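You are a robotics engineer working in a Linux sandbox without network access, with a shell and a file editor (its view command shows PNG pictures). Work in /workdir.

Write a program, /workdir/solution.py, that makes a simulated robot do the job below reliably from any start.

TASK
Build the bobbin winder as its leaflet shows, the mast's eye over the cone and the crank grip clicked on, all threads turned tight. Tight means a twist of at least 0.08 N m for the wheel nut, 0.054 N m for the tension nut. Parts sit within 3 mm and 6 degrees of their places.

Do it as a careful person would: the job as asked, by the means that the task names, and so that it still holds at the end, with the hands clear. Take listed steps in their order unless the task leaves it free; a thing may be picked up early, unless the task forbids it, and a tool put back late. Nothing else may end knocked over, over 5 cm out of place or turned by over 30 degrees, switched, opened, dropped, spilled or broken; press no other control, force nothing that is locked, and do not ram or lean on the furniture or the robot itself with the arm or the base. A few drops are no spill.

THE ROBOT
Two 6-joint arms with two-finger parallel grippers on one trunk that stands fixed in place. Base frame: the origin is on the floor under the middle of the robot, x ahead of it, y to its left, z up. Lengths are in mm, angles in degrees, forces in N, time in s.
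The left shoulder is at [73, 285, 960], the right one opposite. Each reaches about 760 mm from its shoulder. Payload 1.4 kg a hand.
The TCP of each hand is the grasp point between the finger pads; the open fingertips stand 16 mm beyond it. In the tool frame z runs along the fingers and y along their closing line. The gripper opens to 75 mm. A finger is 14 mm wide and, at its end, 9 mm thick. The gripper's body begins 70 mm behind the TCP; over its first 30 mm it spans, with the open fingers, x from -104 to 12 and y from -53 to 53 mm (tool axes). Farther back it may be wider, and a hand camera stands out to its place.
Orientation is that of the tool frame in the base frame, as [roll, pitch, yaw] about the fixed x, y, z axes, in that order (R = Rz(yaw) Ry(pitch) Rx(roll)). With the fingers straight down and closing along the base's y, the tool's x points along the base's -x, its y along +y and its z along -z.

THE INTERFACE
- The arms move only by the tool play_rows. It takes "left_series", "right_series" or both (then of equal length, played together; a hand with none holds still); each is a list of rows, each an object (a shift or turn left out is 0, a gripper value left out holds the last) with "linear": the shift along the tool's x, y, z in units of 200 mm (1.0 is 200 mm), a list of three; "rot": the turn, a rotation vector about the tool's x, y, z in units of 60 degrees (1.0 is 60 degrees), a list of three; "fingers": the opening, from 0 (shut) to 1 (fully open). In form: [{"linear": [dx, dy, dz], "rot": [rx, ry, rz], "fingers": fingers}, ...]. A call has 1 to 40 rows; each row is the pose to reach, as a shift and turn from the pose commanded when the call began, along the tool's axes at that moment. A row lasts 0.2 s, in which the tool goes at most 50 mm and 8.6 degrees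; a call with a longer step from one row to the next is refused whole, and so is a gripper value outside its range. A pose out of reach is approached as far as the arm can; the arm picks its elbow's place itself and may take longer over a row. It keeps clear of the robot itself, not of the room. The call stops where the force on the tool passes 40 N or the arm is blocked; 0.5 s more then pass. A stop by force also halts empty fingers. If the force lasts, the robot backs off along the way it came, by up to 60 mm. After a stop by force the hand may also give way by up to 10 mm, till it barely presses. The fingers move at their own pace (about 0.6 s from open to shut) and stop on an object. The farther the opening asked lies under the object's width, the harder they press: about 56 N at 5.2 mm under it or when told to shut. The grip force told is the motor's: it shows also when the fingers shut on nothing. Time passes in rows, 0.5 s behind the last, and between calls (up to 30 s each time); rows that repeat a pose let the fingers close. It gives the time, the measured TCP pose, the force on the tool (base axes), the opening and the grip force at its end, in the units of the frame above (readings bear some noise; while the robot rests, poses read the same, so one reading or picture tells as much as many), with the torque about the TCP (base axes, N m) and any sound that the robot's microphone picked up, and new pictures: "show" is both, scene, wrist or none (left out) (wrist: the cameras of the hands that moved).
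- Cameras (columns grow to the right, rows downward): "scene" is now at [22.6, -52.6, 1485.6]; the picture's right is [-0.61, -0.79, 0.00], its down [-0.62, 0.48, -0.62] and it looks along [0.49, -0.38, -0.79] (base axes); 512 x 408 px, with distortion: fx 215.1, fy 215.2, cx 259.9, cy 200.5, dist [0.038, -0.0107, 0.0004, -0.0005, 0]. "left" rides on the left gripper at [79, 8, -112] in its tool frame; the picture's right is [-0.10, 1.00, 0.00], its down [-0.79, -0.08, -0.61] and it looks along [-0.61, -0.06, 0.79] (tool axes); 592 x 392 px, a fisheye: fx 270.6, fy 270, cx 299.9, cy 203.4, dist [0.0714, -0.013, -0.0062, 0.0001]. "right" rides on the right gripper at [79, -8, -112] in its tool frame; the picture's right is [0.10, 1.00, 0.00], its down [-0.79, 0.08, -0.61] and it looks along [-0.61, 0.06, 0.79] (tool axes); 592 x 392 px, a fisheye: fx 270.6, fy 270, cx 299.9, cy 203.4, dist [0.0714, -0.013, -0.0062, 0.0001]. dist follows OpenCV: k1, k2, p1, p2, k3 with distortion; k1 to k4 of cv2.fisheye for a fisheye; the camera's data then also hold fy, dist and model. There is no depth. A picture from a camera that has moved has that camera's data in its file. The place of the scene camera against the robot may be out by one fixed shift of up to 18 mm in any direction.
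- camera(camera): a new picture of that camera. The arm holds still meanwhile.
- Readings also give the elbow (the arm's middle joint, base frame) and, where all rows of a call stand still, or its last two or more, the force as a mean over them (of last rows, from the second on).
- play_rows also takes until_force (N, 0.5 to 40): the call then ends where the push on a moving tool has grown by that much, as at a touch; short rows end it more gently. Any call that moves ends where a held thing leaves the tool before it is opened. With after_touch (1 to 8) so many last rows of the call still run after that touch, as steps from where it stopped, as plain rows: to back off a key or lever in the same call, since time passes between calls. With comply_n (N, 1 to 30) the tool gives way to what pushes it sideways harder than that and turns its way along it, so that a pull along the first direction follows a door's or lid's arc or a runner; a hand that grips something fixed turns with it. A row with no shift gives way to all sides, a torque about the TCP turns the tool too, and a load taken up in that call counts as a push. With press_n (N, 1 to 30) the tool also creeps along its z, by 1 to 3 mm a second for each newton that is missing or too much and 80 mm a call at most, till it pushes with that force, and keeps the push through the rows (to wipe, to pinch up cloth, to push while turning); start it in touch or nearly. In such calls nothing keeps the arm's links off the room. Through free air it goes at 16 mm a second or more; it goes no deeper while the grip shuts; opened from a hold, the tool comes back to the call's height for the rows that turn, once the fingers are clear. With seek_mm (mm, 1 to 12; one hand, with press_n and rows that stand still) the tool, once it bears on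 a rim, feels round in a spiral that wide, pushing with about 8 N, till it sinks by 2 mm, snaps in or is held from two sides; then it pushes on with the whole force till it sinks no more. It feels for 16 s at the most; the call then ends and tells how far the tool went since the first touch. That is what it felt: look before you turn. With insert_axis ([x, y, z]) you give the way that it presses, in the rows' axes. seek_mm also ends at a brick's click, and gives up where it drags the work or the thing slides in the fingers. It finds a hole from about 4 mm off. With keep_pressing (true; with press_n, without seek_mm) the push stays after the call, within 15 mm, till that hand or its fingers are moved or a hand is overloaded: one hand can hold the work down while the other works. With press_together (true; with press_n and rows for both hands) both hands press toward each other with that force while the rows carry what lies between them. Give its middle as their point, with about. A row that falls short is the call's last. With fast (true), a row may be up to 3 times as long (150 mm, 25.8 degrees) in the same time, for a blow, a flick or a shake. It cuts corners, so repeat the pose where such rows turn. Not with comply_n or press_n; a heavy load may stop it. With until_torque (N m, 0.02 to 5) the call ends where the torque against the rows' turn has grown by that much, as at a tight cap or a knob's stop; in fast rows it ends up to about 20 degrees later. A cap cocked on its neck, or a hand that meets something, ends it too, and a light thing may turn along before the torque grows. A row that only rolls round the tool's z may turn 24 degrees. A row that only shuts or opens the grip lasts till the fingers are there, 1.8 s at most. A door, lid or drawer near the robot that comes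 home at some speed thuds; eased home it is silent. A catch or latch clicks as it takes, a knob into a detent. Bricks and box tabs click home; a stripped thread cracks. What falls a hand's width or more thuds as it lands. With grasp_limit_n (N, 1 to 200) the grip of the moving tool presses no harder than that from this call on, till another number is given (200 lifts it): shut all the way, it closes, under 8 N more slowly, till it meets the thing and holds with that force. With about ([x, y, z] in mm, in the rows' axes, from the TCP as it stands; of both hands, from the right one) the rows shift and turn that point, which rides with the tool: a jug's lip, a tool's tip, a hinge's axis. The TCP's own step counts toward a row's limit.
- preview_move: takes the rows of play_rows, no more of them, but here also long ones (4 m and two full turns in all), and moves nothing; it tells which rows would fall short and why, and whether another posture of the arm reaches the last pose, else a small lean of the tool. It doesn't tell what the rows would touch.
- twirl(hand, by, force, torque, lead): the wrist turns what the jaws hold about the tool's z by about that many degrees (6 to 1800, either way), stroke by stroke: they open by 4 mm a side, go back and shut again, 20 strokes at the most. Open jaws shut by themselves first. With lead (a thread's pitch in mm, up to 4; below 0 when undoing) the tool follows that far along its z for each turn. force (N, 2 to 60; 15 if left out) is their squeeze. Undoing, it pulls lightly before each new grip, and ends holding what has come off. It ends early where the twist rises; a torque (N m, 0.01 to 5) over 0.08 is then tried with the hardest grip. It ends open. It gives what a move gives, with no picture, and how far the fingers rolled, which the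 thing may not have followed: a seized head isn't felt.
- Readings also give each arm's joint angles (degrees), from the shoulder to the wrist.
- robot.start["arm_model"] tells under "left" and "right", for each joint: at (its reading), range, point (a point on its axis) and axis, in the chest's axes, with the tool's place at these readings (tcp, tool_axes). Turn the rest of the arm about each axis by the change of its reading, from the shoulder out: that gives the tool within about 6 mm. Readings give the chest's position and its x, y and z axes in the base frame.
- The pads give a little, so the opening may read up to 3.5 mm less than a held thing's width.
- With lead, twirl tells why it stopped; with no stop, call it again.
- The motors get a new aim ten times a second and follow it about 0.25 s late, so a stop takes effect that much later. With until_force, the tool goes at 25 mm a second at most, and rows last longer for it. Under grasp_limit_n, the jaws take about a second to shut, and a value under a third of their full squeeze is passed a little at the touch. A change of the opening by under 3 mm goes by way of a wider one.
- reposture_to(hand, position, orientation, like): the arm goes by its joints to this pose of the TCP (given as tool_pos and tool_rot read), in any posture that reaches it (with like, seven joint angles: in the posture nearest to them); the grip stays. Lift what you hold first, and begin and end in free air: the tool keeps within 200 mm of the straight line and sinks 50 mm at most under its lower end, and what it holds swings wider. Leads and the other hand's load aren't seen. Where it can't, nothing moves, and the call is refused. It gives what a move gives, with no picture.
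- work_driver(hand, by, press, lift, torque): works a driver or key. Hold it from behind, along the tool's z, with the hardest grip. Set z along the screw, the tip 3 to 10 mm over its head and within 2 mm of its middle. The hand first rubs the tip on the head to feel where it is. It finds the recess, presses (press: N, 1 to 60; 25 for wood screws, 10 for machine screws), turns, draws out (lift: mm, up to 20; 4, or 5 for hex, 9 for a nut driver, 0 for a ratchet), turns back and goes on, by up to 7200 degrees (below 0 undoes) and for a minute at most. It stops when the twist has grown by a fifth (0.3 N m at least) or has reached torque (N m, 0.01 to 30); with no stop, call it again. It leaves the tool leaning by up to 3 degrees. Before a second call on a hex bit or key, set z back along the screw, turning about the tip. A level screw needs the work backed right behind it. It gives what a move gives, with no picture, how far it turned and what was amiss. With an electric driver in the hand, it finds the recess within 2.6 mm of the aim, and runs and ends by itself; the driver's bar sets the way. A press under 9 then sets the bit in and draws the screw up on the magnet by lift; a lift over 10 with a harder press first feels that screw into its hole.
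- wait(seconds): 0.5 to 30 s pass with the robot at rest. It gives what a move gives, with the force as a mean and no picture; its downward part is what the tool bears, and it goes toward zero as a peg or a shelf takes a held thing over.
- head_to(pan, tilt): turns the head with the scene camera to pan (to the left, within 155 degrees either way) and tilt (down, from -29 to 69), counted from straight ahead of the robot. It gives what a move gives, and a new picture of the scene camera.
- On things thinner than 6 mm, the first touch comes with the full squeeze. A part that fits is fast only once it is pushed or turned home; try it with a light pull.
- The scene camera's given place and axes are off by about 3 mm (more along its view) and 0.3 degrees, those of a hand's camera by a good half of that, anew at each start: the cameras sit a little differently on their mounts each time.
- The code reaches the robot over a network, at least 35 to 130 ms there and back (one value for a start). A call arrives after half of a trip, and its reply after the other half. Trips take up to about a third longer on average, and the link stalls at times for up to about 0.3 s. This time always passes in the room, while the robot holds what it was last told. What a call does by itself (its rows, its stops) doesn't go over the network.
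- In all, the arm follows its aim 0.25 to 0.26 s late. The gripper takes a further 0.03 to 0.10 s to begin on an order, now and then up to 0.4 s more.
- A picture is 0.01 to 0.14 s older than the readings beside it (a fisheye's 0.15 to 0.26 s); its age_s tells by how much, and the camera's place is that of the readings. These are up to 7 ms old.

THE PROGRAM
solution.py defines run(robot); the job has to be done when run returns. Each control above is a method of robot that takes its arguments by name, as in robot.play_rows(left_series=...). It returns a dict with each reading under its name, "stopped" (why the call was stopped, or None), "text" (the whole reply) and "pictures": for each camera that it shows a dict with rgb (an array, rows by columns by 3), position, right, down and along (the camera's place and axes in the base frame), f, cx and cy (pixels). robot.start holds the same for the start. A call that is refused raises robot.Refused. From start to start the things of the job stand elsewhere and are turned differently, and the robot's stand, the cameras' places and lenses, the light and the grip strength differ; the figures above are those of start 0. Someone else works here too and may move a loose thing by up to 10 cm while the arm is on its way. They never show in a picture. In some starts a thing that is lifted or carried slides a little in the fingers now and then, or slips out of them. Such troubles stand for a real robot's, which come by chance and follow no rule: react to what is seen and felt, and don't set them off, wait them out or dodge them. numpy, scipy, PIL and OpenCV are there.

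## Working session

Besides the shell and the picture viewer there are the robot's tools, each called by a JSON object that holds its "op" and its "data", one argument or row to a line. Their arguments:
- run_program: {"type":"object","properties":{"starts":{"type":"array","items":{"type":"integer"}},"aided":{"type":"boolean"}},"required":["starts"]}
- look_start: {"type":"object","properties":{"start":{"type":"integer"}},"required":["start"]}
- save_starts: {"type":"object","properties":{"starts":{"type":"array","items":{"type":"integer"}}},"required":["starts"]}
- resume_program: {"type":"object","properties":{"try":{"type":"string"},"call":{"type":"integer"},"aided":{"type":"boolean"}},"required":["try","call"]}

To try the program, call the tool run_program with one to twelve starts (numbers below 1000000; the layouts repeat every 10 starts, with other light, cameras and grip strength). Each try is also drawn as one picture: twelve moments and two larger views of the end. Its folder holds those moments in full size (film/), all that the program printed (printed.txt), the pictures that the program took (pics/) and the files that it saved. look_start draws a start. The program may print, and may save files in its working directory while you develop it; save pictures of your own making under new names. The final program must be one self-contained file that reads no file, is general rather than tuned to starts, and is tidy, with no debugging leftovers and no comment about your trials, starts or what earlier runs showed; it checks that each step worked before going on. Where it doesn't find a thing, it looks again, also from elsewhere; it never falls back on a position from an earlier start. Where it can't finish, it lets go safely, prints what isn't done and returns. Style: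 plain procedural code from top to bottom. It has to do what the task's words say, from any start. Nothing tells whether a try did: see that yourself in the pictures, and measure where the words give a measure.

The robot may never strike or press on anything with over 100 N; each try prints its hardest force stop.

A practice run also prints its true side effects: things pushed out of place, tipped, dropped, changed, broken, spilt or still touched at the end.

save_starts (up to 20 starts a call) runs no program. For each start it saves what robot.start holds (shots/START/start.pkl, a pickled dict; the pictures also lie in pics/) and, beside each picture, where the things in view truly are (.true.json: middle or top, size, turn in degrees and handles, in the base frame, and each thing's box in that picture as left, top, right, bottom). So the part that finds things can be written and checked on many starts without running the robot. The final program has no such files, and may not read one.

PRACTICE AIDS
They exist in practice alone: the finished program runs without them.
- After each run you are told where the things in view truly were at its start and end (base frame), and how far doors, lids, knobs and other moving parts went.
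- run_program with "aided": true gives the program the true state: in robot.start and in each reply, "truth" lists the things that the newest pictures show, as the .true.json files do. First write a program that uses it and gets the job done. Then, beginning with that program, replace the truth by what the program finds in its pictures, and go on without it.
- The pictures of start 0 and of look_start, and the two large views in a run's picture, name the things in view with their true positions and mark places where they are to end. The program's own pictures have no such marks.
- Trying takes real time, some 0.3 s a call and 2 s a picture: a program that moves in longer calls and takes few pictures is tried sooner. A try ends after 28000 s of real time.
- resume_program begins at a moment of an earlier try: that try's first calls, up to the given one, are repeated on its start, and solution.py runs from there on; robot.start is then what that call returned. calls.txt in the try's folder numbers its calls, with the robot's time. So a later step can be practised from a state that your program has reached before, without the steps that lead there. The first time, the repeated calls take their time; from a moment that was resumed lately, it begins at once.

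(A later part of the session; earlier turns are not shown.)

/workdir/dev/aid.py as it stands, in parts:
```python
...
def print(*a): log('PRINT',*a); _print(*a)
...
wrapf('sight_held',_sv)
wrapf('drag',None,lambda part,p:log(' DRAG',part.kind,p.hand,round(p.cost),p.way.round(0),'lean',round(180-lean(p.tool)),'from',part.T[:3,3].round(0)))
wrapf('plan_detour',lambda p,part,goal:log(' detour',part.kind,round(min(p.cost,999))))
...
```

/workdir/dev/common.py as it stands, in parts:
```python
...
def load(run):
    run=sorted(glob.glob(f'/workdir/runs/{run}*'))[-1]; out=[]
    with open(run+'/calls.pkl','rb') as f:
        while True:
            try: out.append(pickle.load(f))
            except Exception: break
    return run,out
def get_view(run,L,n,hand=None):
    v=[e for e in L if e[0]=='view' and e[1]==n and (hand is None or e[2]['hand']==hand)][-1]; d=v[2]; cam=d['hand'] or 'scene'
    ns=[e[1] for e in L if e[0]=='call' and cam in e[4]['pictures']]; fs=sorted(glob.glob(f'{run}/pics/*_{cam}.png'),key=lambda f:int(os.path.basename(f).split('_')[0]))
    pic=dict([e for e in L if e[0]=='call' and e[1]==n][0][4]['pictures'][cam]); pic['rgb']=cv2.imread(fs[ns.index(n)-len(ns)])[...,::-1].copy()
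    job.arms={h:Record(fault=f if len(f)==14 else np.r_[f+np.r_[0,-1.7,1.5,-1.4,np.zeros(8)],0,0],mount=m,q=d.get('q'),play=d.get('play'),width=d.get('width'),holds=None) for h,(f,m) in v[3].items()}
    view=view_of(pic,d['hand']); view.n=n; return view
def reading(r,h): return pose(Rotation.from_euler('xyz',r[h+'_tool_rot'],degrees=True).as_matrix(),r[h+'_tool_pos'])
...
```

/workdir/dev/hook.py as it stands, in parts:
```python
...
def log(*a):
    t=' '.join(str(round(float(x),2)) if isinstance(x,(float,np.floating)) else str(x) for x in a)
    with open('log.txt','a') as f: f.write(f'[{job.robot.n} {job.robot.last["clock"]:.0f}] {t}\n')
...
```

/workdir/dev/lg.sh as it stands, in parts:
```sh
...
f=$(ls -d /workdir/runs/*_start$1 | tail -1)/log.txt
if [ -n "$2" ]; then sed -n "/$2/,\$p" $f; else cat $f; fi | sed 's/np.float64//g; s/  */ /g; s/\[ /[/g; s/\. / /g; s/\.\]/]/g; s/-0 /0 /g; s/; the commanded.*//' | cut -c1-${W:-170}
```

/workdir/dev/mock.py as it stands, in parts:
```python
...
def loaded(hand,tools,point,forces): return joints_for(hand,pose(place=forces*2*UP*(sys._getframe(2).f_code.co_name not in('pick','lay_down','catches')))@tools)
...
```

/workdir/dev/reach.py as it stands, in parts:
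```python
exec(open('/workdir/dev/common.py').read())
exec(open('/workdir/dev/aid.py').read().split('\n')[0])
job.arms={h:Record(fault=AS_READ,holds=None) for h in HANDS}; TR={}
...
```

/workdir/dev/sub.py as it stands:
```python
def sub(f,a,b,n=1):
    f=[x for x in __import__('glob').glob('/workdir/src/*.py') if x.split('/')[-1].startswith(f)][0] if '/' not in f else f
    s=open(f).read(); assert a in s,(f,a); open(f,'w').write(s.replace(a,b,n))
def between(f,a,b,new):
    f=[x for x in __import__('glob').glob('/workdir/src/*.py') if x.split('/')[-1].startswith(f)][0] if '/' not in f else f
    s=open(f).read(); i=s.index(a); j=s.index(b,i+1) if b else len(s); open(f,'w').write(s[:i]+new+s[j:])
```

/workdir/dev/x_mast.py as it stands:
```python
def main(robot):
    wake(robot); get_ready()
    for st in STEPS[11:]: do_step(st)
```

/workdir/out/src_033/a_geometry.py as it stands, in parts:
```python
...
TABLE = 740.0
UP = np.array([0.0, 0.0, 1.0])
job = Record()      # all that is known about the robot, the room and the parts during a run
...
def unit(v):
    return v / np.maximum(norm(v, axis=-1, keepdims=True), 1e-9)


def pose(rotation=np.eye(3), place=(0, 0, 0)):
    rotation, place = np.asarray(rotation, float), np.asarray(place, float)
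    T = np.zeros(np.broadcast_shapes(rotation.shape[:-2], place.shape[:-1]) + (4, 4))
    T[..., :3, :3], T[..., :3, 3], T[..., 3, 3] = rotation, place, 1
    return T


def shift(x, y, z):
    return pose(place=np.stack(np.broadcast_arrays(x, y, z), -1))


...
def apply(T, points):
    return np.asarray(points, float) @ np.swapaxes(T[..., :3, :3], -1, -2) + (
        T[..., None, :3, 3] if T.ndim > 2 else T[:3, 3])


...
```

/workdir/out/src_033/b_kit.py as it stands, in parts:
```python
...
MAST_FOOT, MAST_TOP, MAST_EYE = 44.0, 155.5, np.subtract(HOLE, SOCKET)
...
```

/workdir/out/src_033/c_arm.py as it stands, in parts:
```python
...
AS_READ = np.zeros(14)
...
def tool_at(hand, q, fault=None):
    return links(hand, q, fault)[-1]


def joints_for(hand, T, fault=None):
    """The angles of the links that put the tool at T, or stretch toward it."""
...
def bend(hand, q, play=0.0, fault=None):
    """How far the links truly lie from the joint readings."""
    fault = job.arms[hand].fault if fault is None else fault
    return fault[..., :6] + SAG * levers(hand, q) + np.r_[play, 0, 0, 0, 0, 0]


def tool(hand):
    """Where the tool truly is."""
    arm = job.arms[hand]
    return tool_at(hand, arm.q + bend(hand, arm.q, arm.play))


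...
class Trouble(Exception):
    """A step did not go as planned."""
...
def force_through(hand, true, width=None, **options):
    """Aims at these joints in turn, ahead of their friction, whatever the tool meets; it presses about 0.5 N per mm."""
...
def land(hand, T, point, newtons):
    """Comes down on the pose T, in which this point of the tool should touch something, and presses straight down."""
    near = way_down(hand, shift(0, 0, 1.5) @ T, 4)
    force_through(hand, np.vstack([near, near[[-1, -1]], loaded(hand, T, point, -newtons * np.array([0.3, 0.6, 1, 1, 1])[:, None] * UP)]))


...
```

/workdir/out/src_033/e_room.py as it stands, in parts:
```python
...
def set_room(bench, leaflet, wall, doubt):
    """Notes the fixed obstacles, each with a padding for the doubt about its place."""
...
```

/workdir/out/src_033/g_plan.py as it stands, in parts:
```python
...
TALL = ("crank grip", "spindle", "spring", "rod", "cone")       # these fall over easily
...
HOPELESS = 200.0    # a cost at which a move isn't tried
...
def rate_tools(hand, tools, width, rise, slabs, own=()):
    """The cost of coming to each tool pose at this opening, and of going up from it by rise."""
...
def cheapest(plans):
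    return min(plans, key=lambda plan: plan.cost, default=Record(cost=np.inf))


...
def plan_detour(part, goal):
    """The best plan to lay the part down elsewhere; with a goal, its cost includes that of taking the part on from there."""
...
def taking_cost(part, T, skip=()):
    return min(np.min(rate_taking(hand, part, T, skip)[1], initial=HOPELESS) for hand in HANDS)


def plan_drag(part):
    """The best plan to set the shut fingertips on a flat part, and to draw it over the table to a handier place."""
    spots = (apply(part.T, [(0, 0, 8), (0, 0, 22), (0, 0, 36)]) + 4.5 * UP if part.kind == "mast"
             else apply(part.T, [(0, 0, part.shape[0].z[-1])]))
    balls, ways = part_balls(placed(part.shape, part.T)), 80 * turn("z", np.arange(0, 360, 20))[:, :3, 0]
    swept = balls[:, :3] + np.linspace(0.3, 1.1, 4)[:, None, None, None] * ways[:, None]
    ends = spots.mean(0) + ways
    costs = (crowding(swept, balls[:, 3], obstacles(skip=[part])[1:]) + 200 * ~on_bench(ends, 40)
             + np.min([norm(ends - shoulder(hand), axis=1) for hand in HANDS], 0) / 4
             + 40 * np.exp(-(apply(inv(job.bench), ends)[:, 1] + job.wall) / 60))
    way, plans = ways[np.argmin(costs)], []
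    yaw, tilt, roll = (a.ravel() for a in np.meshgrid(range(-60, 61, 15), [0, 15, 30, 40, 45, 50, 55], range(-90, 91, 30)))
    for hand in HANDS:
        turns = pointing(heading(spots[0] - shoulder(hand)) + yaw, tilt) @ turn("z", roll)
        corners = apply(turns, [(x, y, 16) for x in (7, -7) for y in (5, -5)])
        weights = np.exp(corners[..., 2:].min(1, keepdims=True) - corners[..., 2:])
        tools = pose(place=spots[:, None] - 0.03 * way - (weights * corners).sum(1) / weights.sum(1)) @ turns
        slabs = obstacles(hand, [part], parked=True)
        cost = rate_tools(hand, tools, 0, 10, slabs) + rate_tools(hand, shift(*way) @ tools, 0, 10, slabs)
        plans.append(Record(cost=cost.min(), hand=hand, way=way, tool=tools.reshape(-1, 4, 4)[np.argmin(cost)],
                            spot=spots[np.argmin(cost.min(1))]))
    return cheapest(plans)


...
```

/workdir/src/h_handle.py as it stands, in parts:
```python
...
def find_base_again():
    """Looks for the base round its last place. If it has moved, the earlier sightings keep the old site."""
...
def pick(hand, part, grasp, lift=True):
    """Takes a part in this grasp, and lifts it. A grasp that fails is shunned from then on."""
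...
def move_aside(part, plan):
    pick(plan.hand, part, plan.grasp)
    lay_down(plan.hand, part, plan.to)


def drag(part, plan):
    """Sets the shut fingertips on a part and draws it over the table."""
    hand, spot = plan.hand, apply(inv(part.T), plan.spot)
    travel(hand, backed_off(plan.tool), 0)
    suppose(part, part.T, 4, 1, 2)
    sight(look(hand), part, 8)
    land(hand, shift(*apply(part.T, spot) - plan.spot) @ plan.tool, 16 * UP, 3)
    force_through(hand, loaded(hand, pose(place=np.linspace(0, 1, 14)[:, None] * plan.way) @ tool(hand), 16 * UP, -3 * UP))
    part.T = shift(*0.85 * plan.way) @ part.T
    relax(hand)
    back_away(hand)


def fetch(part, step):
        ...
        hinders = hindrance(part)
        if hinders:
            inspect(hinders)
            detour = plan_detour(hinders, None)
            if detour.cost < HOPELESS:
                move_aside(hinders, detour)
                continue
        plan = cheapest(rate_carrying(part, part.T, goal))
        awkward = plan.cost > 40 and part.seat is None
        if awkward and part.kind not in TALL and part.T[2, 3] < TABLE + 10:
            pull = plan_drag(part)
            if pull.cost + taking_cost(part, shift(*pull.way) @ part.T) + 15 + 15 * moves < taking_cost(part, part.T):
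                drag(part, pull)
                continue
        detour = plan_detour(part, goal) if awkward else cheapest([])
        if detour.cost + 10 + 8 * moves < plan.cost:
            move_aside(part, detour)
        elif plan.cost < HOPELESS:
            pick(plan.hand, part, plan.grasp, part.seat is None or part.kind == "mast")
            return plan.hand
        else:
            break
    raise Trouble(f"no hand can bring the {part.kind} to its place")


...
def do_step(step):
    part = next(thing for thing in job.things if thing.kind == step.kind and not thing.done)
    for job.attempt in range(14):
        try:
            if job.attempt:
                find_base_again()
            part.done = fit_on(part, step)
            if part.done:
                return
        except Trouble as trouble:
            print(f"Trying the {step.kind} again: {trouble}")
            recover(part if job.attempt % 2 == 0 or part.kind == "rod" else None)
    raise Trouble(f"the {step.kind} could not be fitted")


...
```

View /workdir/out/a.png

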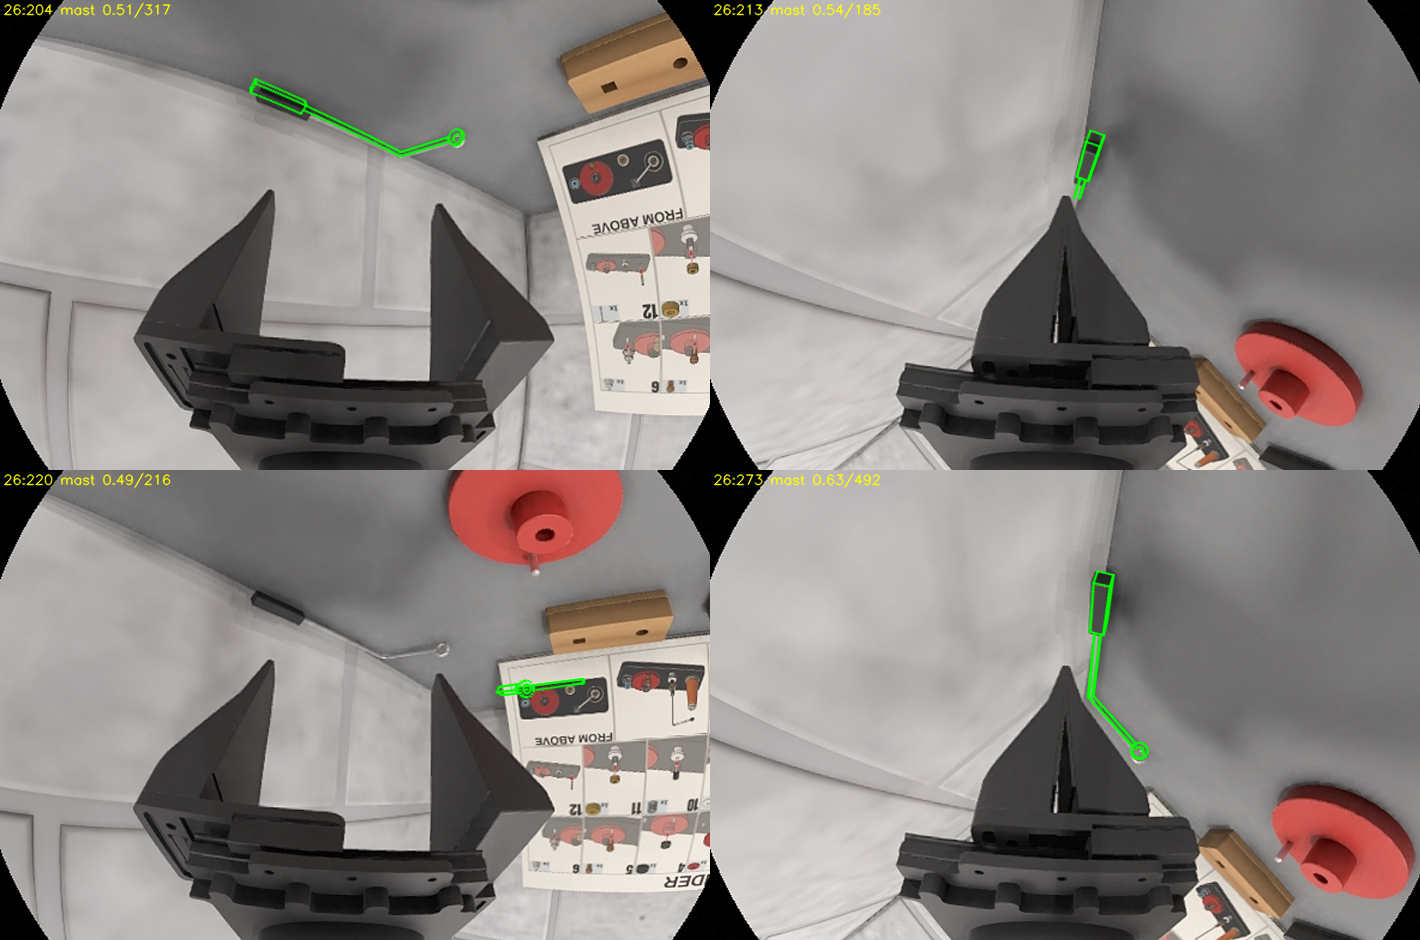

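```bash
cd /workdir; for f in runs/0[23]*/log.txt; do if grep -q DRAG $f; then echo "== $f"; grep -E "DRAG|no hand| pick mast|missed the" $f | cut -c1-110 | head -12; fi; done
```

```text
== runs/029_start105/log.txt
[85 192] DRAG mast left inf [-61.28  51.42   0.  ] lean 0.0 [-24.95  87.13  13.76  79.46  -0.23  28.51] [756.4
[90 209] DRAG tyre right 2.8 [-80.   0.   0.] lean 50.0 [26.48 76.65 46.11  7.06 -2.94 57.09] [696.93 -38.04 7
[111 250] DRAG tension nut left 0.0 [-75.18  27.36   0.  ] lean 15.0 [-27.87  63.65  56.11  45.58  -0.24   0.0
[134 295] DRAG wheel nut right 0.01 [-13.89  78.78   0.  ] lean 15.0 [46.4  51.5  78.04 35.09  0.27  0.16] [38
[159 351] DRAG bobbin right 0.22 [-75.18 -27.36   0.  ] lean 40.0 [ 23.93  67.19  55.19  19.05 -12.06  14.68] 
[278 556]  pick mast left tilt 46 at [-64. -48. 156.]
[307 620]  pick mast right tilt -23 at [ 5. -7. 82.]
== runs/029_start106/log.txt
[98 240] DRAG mast right 434.79 [-75.18 -27.36   0.  ] lean 55.0 [ 23.78  75.32  49.01  19.92 -42.92  16.33] [
[103 258] DRAG tyre right 1642.16 [-75.18  27.36   0.  ] lean 55.0 [ 58.26  71.45  57.    13.35  45.21 -18.61]
[106 266] DRAG tension nut right 0.01 [-80.   0.   0.] lean 0.0 [35.94 59.71 64.82 55.78  1.45  0.08] [413.91 
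[129 312] DRAG wheel nut left 0.0 [-75.18  27.36   0.  ] lean 15.0 [-31.01  47.51  88.1   30.26  -0.74   0.17]
[142 336] DRAG bobbin right 0.02 [-75.18  27.36   0.  ] lean 0.0 [37.73 43.65 95.07 41.53  1.46  0.19] [346.69
[287 621] PRINT Trying the mast again: no hand can bring the mast to its place
[306 660] PRINT Trying the mast again: no hand can bring the mast to its place
[325 698] PRINT Trying the mast again: no hand can bring the mast to its place
[342 730] PRINT Trying the mast again: no hand can bring the mast to its place
[359 761] PRINT Trying the mast again: no hand can bring the mast to its place
[378 796] PRINT Trying the mast again: no hand can bring the mast to its place
[397 836] PRINT Trying the mast again: no hand can bring the mast to its place
== runs/030_start116/log.txt
[373 887]  DRAG mast right 7 [-75.  27.   0.] lean 55 from [ 639. -186.  745.]
[400 947]  pick mast right tilt -52 at [-46. -33. 155.]
[424 1009]  DRAG mast right 136 [-75.  27.   0.] lean 55 from [ 646. -194.  746.]
[440 1045]  pick mast right tilt 39 at [ 3. -6. 74.]
[469 1115]  pick mast left tilt -34 at [ 4. -6. 85.]
== runs/031_start125/log.txt
[268 627]  DRAG tyre right 2 [-80.   0.   0.] lean 55 from [703. -37. 740.]
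[729 1662]  pick mast left tilt 56 at [-64. -47. 157.]
[763 1746]  pick mast right tilt 25 at [-15. -20. 156.]
[793 1834]  pick mast right tilt -22 at [ 4. -7. 82.]
== runs/031_start126/log.txt
[565 1246]  DRAG seat right 1 [-80.   0.   0.] lean 55 from [703. -36. 740.]
[680 1482] PRINT Trying the mast again: no hand can bring the mast to its place
[699 1523]  DRAG mast right 2 [-80.   0.   0.] lean 55 from [ 638. -180.  748.]
[715 1558]  pick mast right tilt 44 at [ 1. -7. 74.]
[747 1631]  pick mast right tilt 27 at [ 4. -7. 75.]
[775 1696]  pick mast right tilt -21 at [ 4. -7. 82.]
[806 1765]  pick mast left tilt 22 at [-62. -49. 153.]
[826 1828]  pick mast left tilt 28 at [ 4. -7. 75.]
[853 1902]  pick mast left tilt 29 at [ 4. -7. 75.]
[884 1990]  pick mast right tilt -31 at [ 4. -7. 84.]
[970 2263]  pick mast left tilt -14 at [ 2. -1. 65.]
[976 2279] PRINT Trying the mast again: the fingers missed the mast
== runs/033_start126/log.txt
[121 268]  DRAG seat right 1 [-80.   0.   0.] lean 55 from [703. -35. 740.]
[210 436]  DRAG mast right 8 [-80.   0.   0.] lean 55 from [ 639. -186.  745.]
[236 500] PRINT Trying the mast again: no hand can bring the mast to its place
[253 535] PRINT Trying the mast again: no hand can bring the mast to its place
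[270 569]  DRAG mast right 39 [-80.   0.   0.] lean 55 from [ 641. -193.  749.]
[286 606]  pick mast right tilt 50 at [-61. -48. 151.]
[296 641] PRINT Trying the mast again: the fingers missed the mast
[315 672] PRINT Trying the mast again: no hand can bring the mast to its place
[332 708]  DRAG mast right 57 [-80.   0.   0.] lean 55 from [ 644. -192.  749.]
[350 753]  pick mast right tilt 20 at [ 3. -8. 54.]
[380 823]  pick mast left tilt -33 at [ 4. -7. 84.]
```

```bash
cd /workdir; cat > /tmp/d.py <<'EOF'
exec(open('/workdir/dev/common.py').read())
import re
for r in ('030_start116','031_start126','033_start126'):
    run,L=load(r); txt=open(run+'/log.txt').read()
    for m in re.finditer(r'\[(\d+) \d+\]  DRAG mast',txt):
        n0=int(m.group(1)); n=[e[1] for e in L if e[0]=='view' and e[1]>n0][0]; v=get_view(run,L,n)
        f=[e for e in L if e[0]=='fit' and e[1]==n and e[2]=='mast']; f=max(f,key=lambda e:e[5]); M=f[4]; M0=f[3]
        print(r,n,'fit',round(f[5],2),'moved',(M-M0)[:3,3].round(1),'foot',M[:3,3].round(0))
        for k in (n+1,n+2):
            c=[e for e in L if e[0]=='call' and e[1]==k][0][4]; q=joints_for('right',reading(c,'right'),AS_READ); T=tool_at('right',q+bend('right',q))
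            P=apply(T,[(x,y,16) for x in (7,-7) for y in (5,-5)]); p=P[np.argsort(P[:,2])[:2]]
            ax=unit(M[:3,2]*(1,1,0)); sd=np.cross(UP,ax)
            print('   ',k,[(round((a-M[:3,3])@ax,1),round((a-M[:3,3])@sd,1),round(a[2],1)) for a in p],c['right_wrist_force'])
        tr=[(e[1],t['centre'],t['yaw']) for e in L if e[0]=='call' and n0-3<e[1]<n+25 for t in e[4].get('truth',[]) if t['name']=='thread mast']; print('    ',tr[0],tr[-1])
EOF
python /tmp/d.py 2>&1 | sed 's/np.float64//g'
```

```text
030_start116 376 fit 0.67 moved [ 3.1 -2.8  2.3] foot [ 642. -189.  747.]
    377 [((10.3), (-0.4), (752.5)), ((21.3), (6.1), (758.2))] [0.3, -0.3, 3.9]
    378 [((-35.1), (69.3), (743.9)), ((-24.0), (75.8), (749.5))] [1.3, -0.2, 2.6]
     (371, [680.0, -104.0, 748.0], -51.0) (400, [675.0, -104.0, 748.0], -43.0)
030_start116 427 fit 0.58 moved [-2. -2.  2.] foot [ 644. -196.  748.]
    428 [((38.5), (0.5), (750.7)), ((50.3), (5.3), (756.4))] [1.1, -0.5, 3.0]
    429 [((6.7), (73.0), (751.2)), ((18.5), (77.8), (757.0))] [0.6, 0.4, 2.1]
     (422, [675.0, -104.0, 748.0], -43.0) (451, [597.0, -73.0, 787.0], -46.0)
031_start126 702 fit 0.6 moved [ 6.1 -6.6  1.2] foot [ 644. -187.  749.]
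    703 [((10.9), (1.0), (753.6)), ((21.9), (7.5), (759.4))] [0.2, 0.0, 2.9]
    704 [((-54.4), (54.6), (745.2)), ((-43.4), (61.2), (750.9))] [2.1, -0.3, 0.8]
     (697, [680.0, -105.0, 748.0], -50.0) (726, [671.0, -96.0, 786.0], -63.0)
033_start126 213 fit 0.54 moved [ 4.4 -3.1  0.8] foot [ 644. -190.  746.]
    214 [((8.7), (-0.8), (755.7)), ((20.0), (5.2), (761.4))] [-1.3, -0.7, 5.5]
    215 [((-55.6), (55.0), (746.0)), ((-44.3), (61.0), (751.6))] [2.0, 0.7, 0.9]
     (208, [680.0, -105.0, 748.0], -50.0) (237, [674.0, -105.0, 748.0], -41.0)
033_start126 273 fit 0.63 moved [4.6 1.  1.5] foot [ 646. -192.  751.]
    274 [((39.3), (0.6), (755.3)), ((51.2), (5.3), (761.1))] [-1.3, 0.7, 4.7]
    275 [((-18.3), (62.8), (745.8)), ((-6.4), (67.5), (751.5))] [2.1, 0.5, 0.6]
     (268, [674.0, -105.0, 748.0], -41.0) (297, [674.0, -104.0, 748.0], -42.0)
033_start126 337 fit 0.66 moved [ 1.2 -2.7  1.8] foot [ 645. -195.  751.]
    338 [((39.7), (1.9), (755.9)), ((51.4), (6.8), (761.6))] [-1.4, -0.2, 4.1]
    339 [((-16.3), (60.5), (753.8)), ((-4.6), (65.6), (759.6))] [3.0, 0.7, 1.0]
     (330, [674.0, -104.0, 748.0], -42.0) (361, [593.0, -102.0, 788.0], -42.0)
```

```bash
cd /workdir; cat > /tmp/e3.py <<'EOF'
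exec(open('dev/sub.py').read())
sub('g','''    spots = (apply(part.T, [(0, 0, 8), (0, 0, 22), (0, 0, 36)]) + 4.5 * UP if part.kind == "mast"
             else apply(part.T, [(0, 0, part.shape[0].z[-1])]))
''','''    spots = apply(part.T, [(0, 0, part.shape[0].z[-1])])
    if part.kind == "mast":
        spots = apply(part.T, [(0, 0, 36), (0, 0, 22), (*MAST_EYE, MAST_TOP), (0, 0, 8)]) + np.outer((4.5, 4.5, 1, 4.5), UP)
    dislike = 12 * np.arange(len(spots)) + job.rng.uniform(0, 8 * job.attempt, len(spots))
''')
sub('g','''rate_tools(hand, shift(*way) @ tools, 0, 10, slabs)
''','''rate_tools(hand, shift(*way) @ tools, 0, 10, slabs) + dislike[:, None]
''')
sub('h','''    land(hand, shift(*apply(part.T, spot) - plan.spot) @ plan.tool, 16 * UP, 3)
    force_through(hand, loaded(hand, pose(place=np.linspace(0, 1, 14)[:, None] * plan.way) @ tool(hand), 16 * UP, -3 * UP))''',
'''    land(hand, shift(*apply(part.T, spot) - plan.spot) @ plan.tool, 16 * UP, 3)
    force_through(hand, loaded(hand, pose(place=np.linspace(0, 1, 20)[:, None] * plan.way) @ tool(hand), 16 * UP, -4.5 * UP))''')
between('h','''        if awkward and part.kind not in TALL''','''    raise Trouble(f"no hand can bring''','''        pull = plan_drag(part) if awkward and part.kind not in TALL and part.T[2, 3] < TABLE + 10 else cheapest([])
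        if pull.cost < HOPELESS and pull.cost + taking_cost(part, shift(*pull.way) @ part.T) + 15 + 15 * moves < taking_cost(part, part.T):
            drag(part, pull)
            continue
        detour = plan_detour(part, goal) if awkward else cheapest([])
        if detour.cost + 10 + 8 * moves < min(plan.cost, 2 * HOPELESS + 50):
            move_aside(part, detour)
        elif plan.cost < HOPELESS:
            pick(plan.hand, part, plan.grasp, part.seat is None or part.kind == "mast")
            return plan.hand
        elif pull.cost < HOPELESS:
            drag(part, pull)
        else:
            break
''')
sub('h','min(plan.cost, 2 * HOPELESS + 50)','plan.cost')
sub('h','''        try:
            if job.attempt:
                find_base_again()''','''        set_room(job.bench, job.leaflet, job.wall, max(7.0 - job.attempt, 2.0))
        try:
            if job.attempt:
                find_base_again()''')
sub('/workdir/dev/aid.py',"'from',part.T[:3,3].round(0)))","'from',part.T[:3,3].round(0),'spot',apply(inv(part.T),p.spot).round(0)))")
EOF
python /tmp/e3.py; sed -n '/^def fetch/,/^# ---/p' src/h_handle.py; dev/build.sh dev/x_mast.py; cat dev/mock.py | head -30
```

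```text
def fetch(part, step):
    """Takes the part in a grasp that suits its step. What hinders is laid aside; the part itself is dragged or laid elsewhere if need be."""
    for moves in range(6):
        goal = goal_of(step, part)
        if part.seat is None:
            nearest = cheapest(rate_carrying(part, part.T, goal) if part.T is not None else [])
            inspect(part, [nearest.hand] if nearest.cost < HOPELESS else HANDS)
        else:
            suppose(part, part.T, 2, 0.5, 1)
        hinders = hindrance(part)
        if hinders:
            inspect(hinders)
            detour = plan_detour(hinders, None)
            if detour.cost < HOPELESS:
                move_aside(hinders, detour)
                continue
        plan = cheapest(rate_carrying(part, part.T, goal))
        awkward = plan.cost > 40 and part.seat is None
        pull = plan_drag(part) if awkward and part.kind not in TALL and part.T[2, 3] < TABLE + 10 else cheapest([])
        if pull.cost < HOPELESS and pull.cost + taking_cost(part, shift(*pull.way) @ part.T) + 15 + 15 * moves < taking_cost(part, part.T):
            drag(part, pull)
            continue
        detour = plan_detour(part, goal) if awkward else cheapest([])
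        if detour.cost + 10 + 8 * moves < plan.cost:
            move_aside(part, detour)
        elif plan.cost < HOPELESS:
            pick(plan.hand, part, plan.grasp, part.seat is None or part.kind == "mast")
            return plan.hand
        elif pull.cost < HOPELESS:
            drag(part, pull)
        else:
            break
    raise Trouble(f"no hand can bring the {part.kind} to its place")


# ------------------------------------------------------------------ fitting a part on
2669 solution.py
"""shape test of the handling code with a robot that follows exactly and fits that always agree"""
exec(open('/workdir/dev/common.py').read())
run_,L=load(sys.argv[1]); v0=get_view(run_,L,[e[1] for e in L if e[0]=='view' and e[2]['hand']][3])
ck=sorted(glob.glob(run_+'/ckpt*'),key=lambda f:int(f.split('_')[-1][:-4]))[0]
st,truth=pickle.load(open(ck,'rb')); vars(job).update(st); job.rng=np.random.default_rng(0); job.things=[t for t in job.things]
for t in job.things: t.shape=SHAPES[t.kind]; t.done=False; t.wrong_yaws=[]; t.missed=[]
class R:
    Refused=KeyError; n=0; tq=0; w={'left':75,'right':75}; pics=0; A={}
    def reposture_to(s,**k): return s.play_rows()
    def play_rows(s,**k):
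        s.n+=1; r={'text':'','stopped':None}
        for h,a in job.arms.items():
            f=k.get(h+'_series',[{}])[-1].get('fingers')
            if f is not None:
                near=a.holds or min((t for t in job.things if t.kind in GRIPS and t.T is not None),key=lambda t:norm(part_balls(placed(t.shape,t.T))[:,:3]-apply(tool(h),(0,0,PAD)),axis=1).min()+(20*t.done))
                s.w[h]=75*f if f else GRIPS[near.kind][0]
            A=a.aim if h+'_series' not in k or 'linear' not in k[h+'_series'][0] else tool_at(h,joints_for(h,a.aim,AS_READ)-DROOP-FRICTION*a.way,AS_READ); A=s.A.setdefault(h,A) if h+'_series' not in k or 'linear' not in k[h+'_series'][0] else A; s.A[h]=A
            r[h+'_tool_rot']=Rotation.from_matrix(A[:3,:3]).as_euler('xyz',degrees=True); r[h+'_tool_pos']=A[:3,3]; r[h+'_grip_width']=s.w[h]; r[h+'_joint angles']=[0]*7
            if a.holds and a.holds.kind=='crank grip': r['text']='heard: snap'
        if 'until_torque' in k: s.tq+=1; r['stopped']='twist' if s.tq%6>3 else None
        return r
job.robot=R(); job.reply=job.robot.play_rows()
def look(hand):
    job.robot.pics+=1; return view_of(dict(rgb=v0.rgb,position=(0,0,0),right=(1,0,0),down=(0,1,0),along=(0,0,1),**v0.lens),hand)
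def fit(view,shape,T,spread,search=0.,cover=(),guesses=None): return Record(T=T,info=np.eye(6),score=.9,count=200,view=view)
def likeness(t,k): return np.ones(t.shape[:-1])
def turn_to_crank(*a): return True
def inspect_mast(m,h): return True
def calibrate(): pass
_c=catches
```

{"op": "run_program", "data": {
  "starts": [130,132,136,139,146,134],
  "aided": true
}}

```text
start 130: the program ran to its end; ended at 474 s after 240 calls; force stops 0; side effects: none; picture: runs/034_start130/film.png
truly, at the start (base frame, mm): winder base middle [572.0, -241.0, 772.0], turned -82.0 degrees; thrust washer middle [402.0, -104.0, 755.0], turned -80.0 degrees; drive wheel middle [468.0, -608.0, 753.0], turned 116.0 degrees; winder spindle middle [496.0, -476.0, 758.0], turned 66.0 degrees; rubber tyre middle [407.0, -299.0, 744.0], turned -126.0 degrees; plastic bobbin middle [342.0, -234.0, 746.0], turned -16.0 degrees; tension disc middle [412.0, -163.0, 755.0], turned -80.0 degrees; tension disc middle [422.0, -222.0, 755.0], turned -80.0 degrees; tension spring middle [383.0, -387.0, 748.0], turned 47.0 degrees; cone rod middle [589.0, -444.0, 788.0], turned -81.0 degrees; cone seat middle [356.0, -513.0, 754.0], turned 75.0 degrees; winding cone middle [280.0, -401.0, 788.0], turned 39.0 degrees; thread mast middle [524.0, -548.0, 748.0], turned 77.0 degrees; wheel nut middle [424.0, -436.0, 745.0], turned 25.0 degrees; crank grip middle [459.0, -349.0, 757.0], turned 119.0 degrees; tension nut middle [296.0, -256.0, 745.0], turned -93.0 degrees
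truly, at the end (base frame, mm): winder base middle [572.0, -241.0, 772.0], turned -82.0 degrees; thrust washer middle [402.0, -104.0, 755.0], turned -80.0 degrees; drive wheel middle [468.0, -608.0, 753.0], turned 116.0 degrees; winder spindle middle [496.0, -476.0, 758.0], turned 66.0 degrees; rubber tyre middle [407.0, -299.0, 744.0], turned -126.0 degrees; plastic bobbin middle [342.0, -234.0, 746.0], turned -16.0 degrees; tension disc middle [412.0, -163.0, 755.0], turned -80.0 degrees; tension disc middle [422.0, -222.0, 755.0], turned -80.0 degrees; tension spring middle [383.0, -387.0, 748.0], turned 47.0 degrees; cone seat middle [552.0, -148.0, 774.0], turned 123.0 degrees; winding cone middle [551.0, -149.0, 812.0], turned 116.0 degrees; thread mast middle [572.0, -171.0, 825.0], turned -82.0 degrees; wheel nut middle [424.0, -436.0, 745.0], turned 25.0 degrees; crank grip middle [459.0, -349.0, 757.0], turned 119.0 degrees; tension nut middle [296.0, -256.0, 745.0], turned -93.0 degrees; disc board middle [412.0, -163.0, 746.0], turned -80.0 degrees

start 132: the program ran to its end; ended at 554 s after 281 calls; force stops 0; side effects: none; picture: runs/034_start132/film.png
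truly, at the start (base frame, mm): winder base middle [544.0, 168.0, 772.0], turned 141.0 degrees; thrust washer middle [368.0, 122.0, 755.0], turned -43.0 degrees; drive wheel middle [632.0, -73.0, 753.0], turned -133.0 degrees; winder spindle middle [456.0, -102.0, 758.0], turned -34.0 degrees; rubber tyre middle [388.0, -8.0, 744.0], turned -118.0 degrees; plastic bobbin middle [293.0, 42.0, 746.0], turned 127.0 degrees; tension disc middle [411.0, 81.0, 755.0], turned -43.0 degrees; tension disc middle [455.0, 39.0, 755.0], turned -43.0 degrees; tension spring middle [475.0, 104.0, 748.0], turned 170.0 degrees; cone rod middle [690.0, 64.0, 788.0], turned -41.0 degrees; cone seat middle [540.0, -34.0, 754.0], turned 119.0 degrees; winding cone middle [526.0, -196.0, 788.0], turned 33.0 degrees; thread mast middle [692.0, -200.0, 748.0], turned 101.0 degrees; wheel nut middle [445.0, -36.0, 745.0], turned -64.0 degrees; crank grip middle [335.0, 221.0, 757.0], turned 14.0 degrees; tension nut middle [658.0, -183.0, 745.0], turned -73.0 degrees
truly, at the end (base frame, mm): winder base middle [544.0, 168.0, 772.0], turned 141.0 degrees; thrust washer middle [368.0, 122.0, 755.0], turned -43.0 degrees; drive wheel middle [632.0, -73.0, 753.0], turned -133.0 degrees; winder spindle middle [456.0, -102.0, 758.0], turned -34.0 degrees; rubber tyre middle [388.0, -8.0, 744.0], turned -118.0 degrees; plastic bobbin middle [293.0, 42.0, 746.0], turned 127.0 degrees; tension disc middle [411.0, 81.0, 755.0], turned -43.0 degrees; tension disc middle [455.0, 39.0, 755.0], turned -43.0 degrees; tension spring middle [475.0, 104.0, 748.0], turned 170.0 degrees; cone seat middle [621.0, 113.0, 774.0], turned 135.0 degrees; winding cone middle [622.0, 113.0, 812.0], turned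 58.0 degrees; thread mast middle [592.0, 115.0, 824.0], turned 141.0 degrees; wheel nut middle [445.0, -36.0, 745.0], turned -64.0 degrees; crank grip middle [335.0, 221.0, 757.0], turned 14.0 degrees; tension nut middle [658.0, -183.0, 745.0], turned -73.0 degrees; disc board middle [411.0, 81.0, 746.0], turned -43.0 degrees

start 136: the program ran to its end; ended at 1885 s after 906 calls; force stops 0; side effects: none; picture: runs/034_start136/film.png
truly, at the start (base frame, mm): winder base middle [432.0, 217.0, 772.0], turned -50.0 degrees; thrust washer middle [252.0, 123.0, 755.0], turned -81.0 degrees; drive wheel middle [531.0, -44.0, 753.0], turned 117.0 degrees; winder spindle middle [371.0, -124.0, 758.0], turned -7.0 degrees; rubber tyre middle [249.0, 266.0, 744.0], turned -25.0 degrees; plastic bobbin middle [344.0, -71.0, 746.0], turned 146.0 degrees; tension disc middle [262.0, 64.0, 755.0], turned -81.0 degrees; tension disc middle [271.0, 5.0, 755.0], turned -81.0 degrees; tension spring middle [433.0, -165.0, 748.0], turned 29.0 degrees; cone rod middle [584.0, 90.0, 788.0], turned -46.0 degrees; cone seat middle [701.0, -28.0, 754.0], turned -160.0 degrees; winding cone middle [534.0, -212.0, 788.0], turned 8.0 degrees; thread mast middle [680.0, -105.0, 750.0], turned -49.0 degrees; wheel nut middle [438.0, 75.0, 745.0], turned -21.0 degrees; crank grip middle [366.0, 145.0, 757.0], turned 0.0 degrees; tension nut middle [411.0, -38.0, 745.0], turned -139.0 degrees
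truly, at the end (base frame, mm): winder base middle [432.0, 217.0, 772.0], turned -50.0 degrees; thrust washer middle [252.0, 123.0, 755.0], turned -81.0 degrees; drive wheel middle [531.0, -44.0, 753.0], turned 117.0 degrees; winder spindle middle [371.0, -124.0, 758.0], turned -7.0 degrees; rubber tyre middle [249.0, 266.0, 744.0], turned -25.0 degrees; plastic bobbin middle [344.0, -71.0, 746.0], turned 146.0 degrees; tension disc middle [262.0, 64.0, 755.0], turned -81.0 degrees; tension disc middle [271.0, 5.0, 755.0], turned -81.0 degrees; tension spring middle [433.0, -165.0, 748.0], turned 29.0 degrees; cone seat middle [366.0, 286.0, 774.0], turned -174.0 degrees; winding cone middle [367.0, 285.0, 812.0], turned 73.0 degrees; thread mast middle [446.0, 210.0, 757.0], turned 103.0 degrees; wheel nut middle [438.0, 75.0, 745.0], turned -21.0 degrees; crank grip middle [366.0, 145.0, 757.0], turned 0.0 degrees; tension nut middle [411.0, -38.0, 745.0], turned -139.0 degrees; rod block middle [601.0, 72.0, 751.0], turned -46.0 degrees
Trying the mast again: the fingers missed the mast
Trying the mast again: the right arm was stopped: stopped in row 23 (right hand): the held thing left the tool; the commanded pose is now the measured one
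Trying the mast again: the fingers missed the mast
Trying the mast again: the fingers missed the mast
Trying the mast again: the mast was not found
Trying the mast again: the mast was not found
Trying the mast again: the mast was not found
Trying the mast again: the mast was not found
Trying the mast again: the fingers missed the mast
Trying the mast again: the mast isn't where it was
Trying the mast again: the mast was not found
Trying the mast again: the mast was not found
Trying the mast again: the mast isn't where it was
Trying the mast again: the fingers missed the mast
globals().get('main') or _run)(p)
         ~~~~~~~~~~~~~~~~~~~~~~~~~~~~~~~^^^
  File "solution.py", line 2669, in main
    for st in STEPS[11:]: do_step(st)
                          ~~~~~~~^^^^
  File "solution.py", line 2594, in g
    r=f(*a,**k)
  File "solution.py", line 2494, in do_step
    raise Trouble(f"the {step.kind} could not be fitted")
<run_path>.Trouble: the mast could not be fitted

start 139: the program ran to its end; ended at 707 s after 369 calls; force stops 0; side effects: none; picture: runs/034_start139/film.png
truly, at the start (base frame, mm): winder base middle [563.0, 168.0, 772.0], turned 135.0 degrees; thrust washer middle [337.0, 119.0, 755.0], turned -36.0 degrees; drive wheel middle [642.0, -180.0, 753.0], turned -144.0 degrees; winder spindle middle [519.0, 50.0, 758.0], turned -122.0 degrees; rubber tyre middle [389.0, 216.0, 744.0], turned -160.0 degrees; plastic bobbin middle [544.0, -93.0, 746.0], turned -173.0 degrees; tension disc middle [385.0, 83.0, 755.0], turned -36.0 degrees; tension disc middle [434.0, 48.0, 755.0], turned -36.0 degrees; tension spring middle [612.0, -29.0, 748.0], turned -113.0 degrees; cone rod middle [663.0, 25.0, 789.0], turned -50.0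 degrees; cone seat middle [487.0, -10.0, 754.0], turned 117.0 degrees; winding cone middle [489.0, -120.0, 788.0], turned 81.0 degrees; thread mast middle [734.0, -23.0, 765.0], turned 39.0 degrees; wheel nut middle [424.0, 150.0, 745.0], turned -14.0 degrees; crank grip middle [274.0, 219.0, 757.0], turned -55.0 degrees; tension nut middle [325.0, 12.0, 745.0], turned -144.0 degrees
truly, at the end (base frame, mm): winder base middle [563.0, 168.0, 772.0], turned 135.0 degrees; thrust washer middle [337.0, 119.0, 755.0], turned -36.0 degrees; drive wheel middle [642.0, -180.0, 753.0], turned -144.0 degrees; winder spindle middle [519.0, 50.0, 758.0], turned -122.0 degrees; rubber tyre middle [389.0, 216.0, 744.0], turned -160.0 degrees; plastic bobbin middle [544.0, -93.0, 746.0], turned -173.0 degrees; tension disc middle [385.0, 83.0, 755.0], turned -36.0 degrees; tension disc middle [434.0, 48.0, 755.0], turned -36.0 degrees; tension spring middle [612.0, -29.0, 748.0], turned -113.0 degrees; cone seat middle [634.0, 104.0, 774.0], turned 132.0 degrees; winding cone middle [632.0, 104.0, 812.0], turned 112.0 degrees; thread mast middle [604.0, 109.0, 825.0], turned 134.0 degrees; wheel nut middle [424.0, 150.0, 745.0], turned -14.0 degrees; crank grip middle [274.0, 219.0, 757.0], turned -55.0 degrees; tension nut middle [325.0, 12.0, 745.0], turned -144.0 degrees; leaflet middle [710.0, 257.0, 873.0], turned -45.0 degrees
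Trying the rod again: something holds the left arm back
Trying the rod again: the fingers missed the rod

start 146: the program ran to its end; ended at 901 s after 433 calls; force stops 0; side effects: none; picture: runs/034_start146/film.png
truly, at the start (base frame, mm): winder base middle [432.0, 217.0, 772.0], turned -50.0 degrees; thrust washer middle [252.0, 123.0, 755.0], turned -81.0 degrees; drive wheel middle [531.0, -44.0, 753.0], turned 117.0 degrees; winder spindle middle [371.0, -124.0, 758.0], turned -7.0 degrees; rubber tyre middle [249.0, 266.0, 744.0], turned -25.0 degrees; plastic bobbin middle [344.0, -71.0, 746.0], turned 146.0 degrees; tension disc middle [262.0, 64.0, 755.0], turned -81.0 degrees; tension disc middle [271.0, 5.0, 755.0], turned -81.0 degrees; tension spring middle [433.0, -165.0, 748.0], turned 29.0 degrees; cone rod middle [584.0, 90.0, 788.0], turned -46.0 degrees; cone seat middle [701.0, -28.0, 754.0], turned -160.0 degrees; winding cone middle [534.0, -212.0, 788.0], turned 8.0 degrees; thread mast middle [680.0, -105.0, 750.0], turned -49.0 degrees; wheel nut middle [438.0, 75.0, 745.0], turned -21.0 degrees; crank grip middle [366.0, 145.0, 757.0], turned 0.0 degrees; tension nut middle [411.0, -38.0, 745.0], turned -139.0 degrees
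truly, at the end (base frame, mm): winder base middle [432.0, 217.0, 772.0], turned -50.0 degrees; thrust washer middle [252.0, 123.0, 755.0], turned -81.0 degrees; drive wheel middle [531.0, -44.0, 753.0], turned 117.0 degrees; winder spindle middle [371.0, -124.0, 758.0], turned -7.0 degrees; rubber tyre middle [249.0, 266.0, 744.0], turned -25.0 degrees; plastic bobbin middle [344.0, -71.0, 746.0], turned 146.0 degrees; tension disc middle [262.0, 64.0, 755.0], turned -81.0 degrees; tension disc middle [271.0, 5.0, 755.0], turned -81.0 degrees; tension spring middle [433.0, -165.0, 748.0], turned 29.0 degrees; cone seat middle [367.0, 286.0, 774.0], turned -93.0 degrees; winding cone middle [366.0, 286.0, 812.0], turned 83.0 degrees; thread mast middle [396.0, 279.0, 825.0], turned -50.0 degrees; wheel nut middle [438.0, 75.0, 745.0], turned -21.0 degrees; crank grip middle [366.0, 145.0, 757.0], turned 0.0 degrees; tension nut middle [411.0, -38.0, 745.0], turned -139.0 degrees; leather washer middle [237.0, 371.0, 755.0], turned -45.0 degrees
Trying the mast again: no hand can bring the mast to its place

start 134: the program ran to its end; ended at 573 s after 284 calls; force stops 0; side effects: none; picture: runs/034_start134/film.png
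truly, at the start (base frame, mm): winder base middle [552.0, 203.0, 772.0], turned -48.0 degrees; thrust washer middle [338.0, 206.0, 755.0], turned -45.0 degrees; drive wheel middle [575.0, -41.0, 753.0], turned 77.0 degrees; winder spindle middle [356.0, 59.0, 758.0], turned -127.0 degrees; rubber tyre middle [393.0, 295.0, 744.0], turned -150.0 degrees; plastic bobbin middle [313.0, 82.0, 746.0], turned 162.0 degrees; tension disc middle [380.0, 163.0, 755.0], turned -45.0 degrees; tension disc middle [423.0, 121.0, 755.0], turned -45.0 degrees; tension spring middle [551.0, -161.0, 748.0], turned -141.0 degrees; cone rod middle [681.0, 81.0, 788.0], turned -39.0 degrees; cone seat middle [497.0, 51.0, 754.0], turned 132.0 degrees; winding cone middle [619.0, -138.0, 788.0], turned 131.0 degrees; thread mast middle [664.0, -70.0, 749.0], turned 81.0 degrees; wheel nut middle [258.0, 188.0, 745.0], turned 70.0 degrees; crank grip middle [430.0, 194.0, 757.0], turned -174.0 degrees; tension nut middle [663.0, 16.0, 745.0], turned -163.0 degrees
truly, at the end (base frame, mm): winder base middle [552.0, 203.0, 772.0], turned -48.0 degrees; thrust washer middle [338.0, 206.0, 755.0], turned -45.0 degrees; drive wheel middle [575.0, -41.0, 753.0], turned 77.0 degrees; winder spindle middle [356.0, 59.0, 758.0], turned -127.0 degrees; rubber tyre middle [393.0, 295.0, 744.0], turned -150.0 degrees; plastic bobbin middle [313.0, 82.0, 746.0], turned 162.0 degrees; tension disc middle [380.0, 163.0, 755.0], turned -45.0 degrees; tension disc middle [423.0, 121.0, 755.0], turned -45.0 degrees; tension spring middle [551.0, -161.0, 748.0], turned -141.0 degrees; cone seat middle [484.0, 270.0, 774.0], turned 160.0 degrees; winding cone middle [485.0, 272.0, 812.0], turned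 170.0 degrees; thread mast middle [513.0, 263.0, 824.0], turned -48.0 degrees; wheel nut middle [258.0, 188.0, 745.0], turned 70.0 degrees; crank grip middle [430.0, 194.0, 757.0], turned -174.0 degrees; tension nut middle [663.0, 16.0, 745.0], turned -163.0 degrees; disc board middle [380.0, 163.0, 746.0], turned -45.0 degrees
Trying the mast again: the base isn't where it was
```

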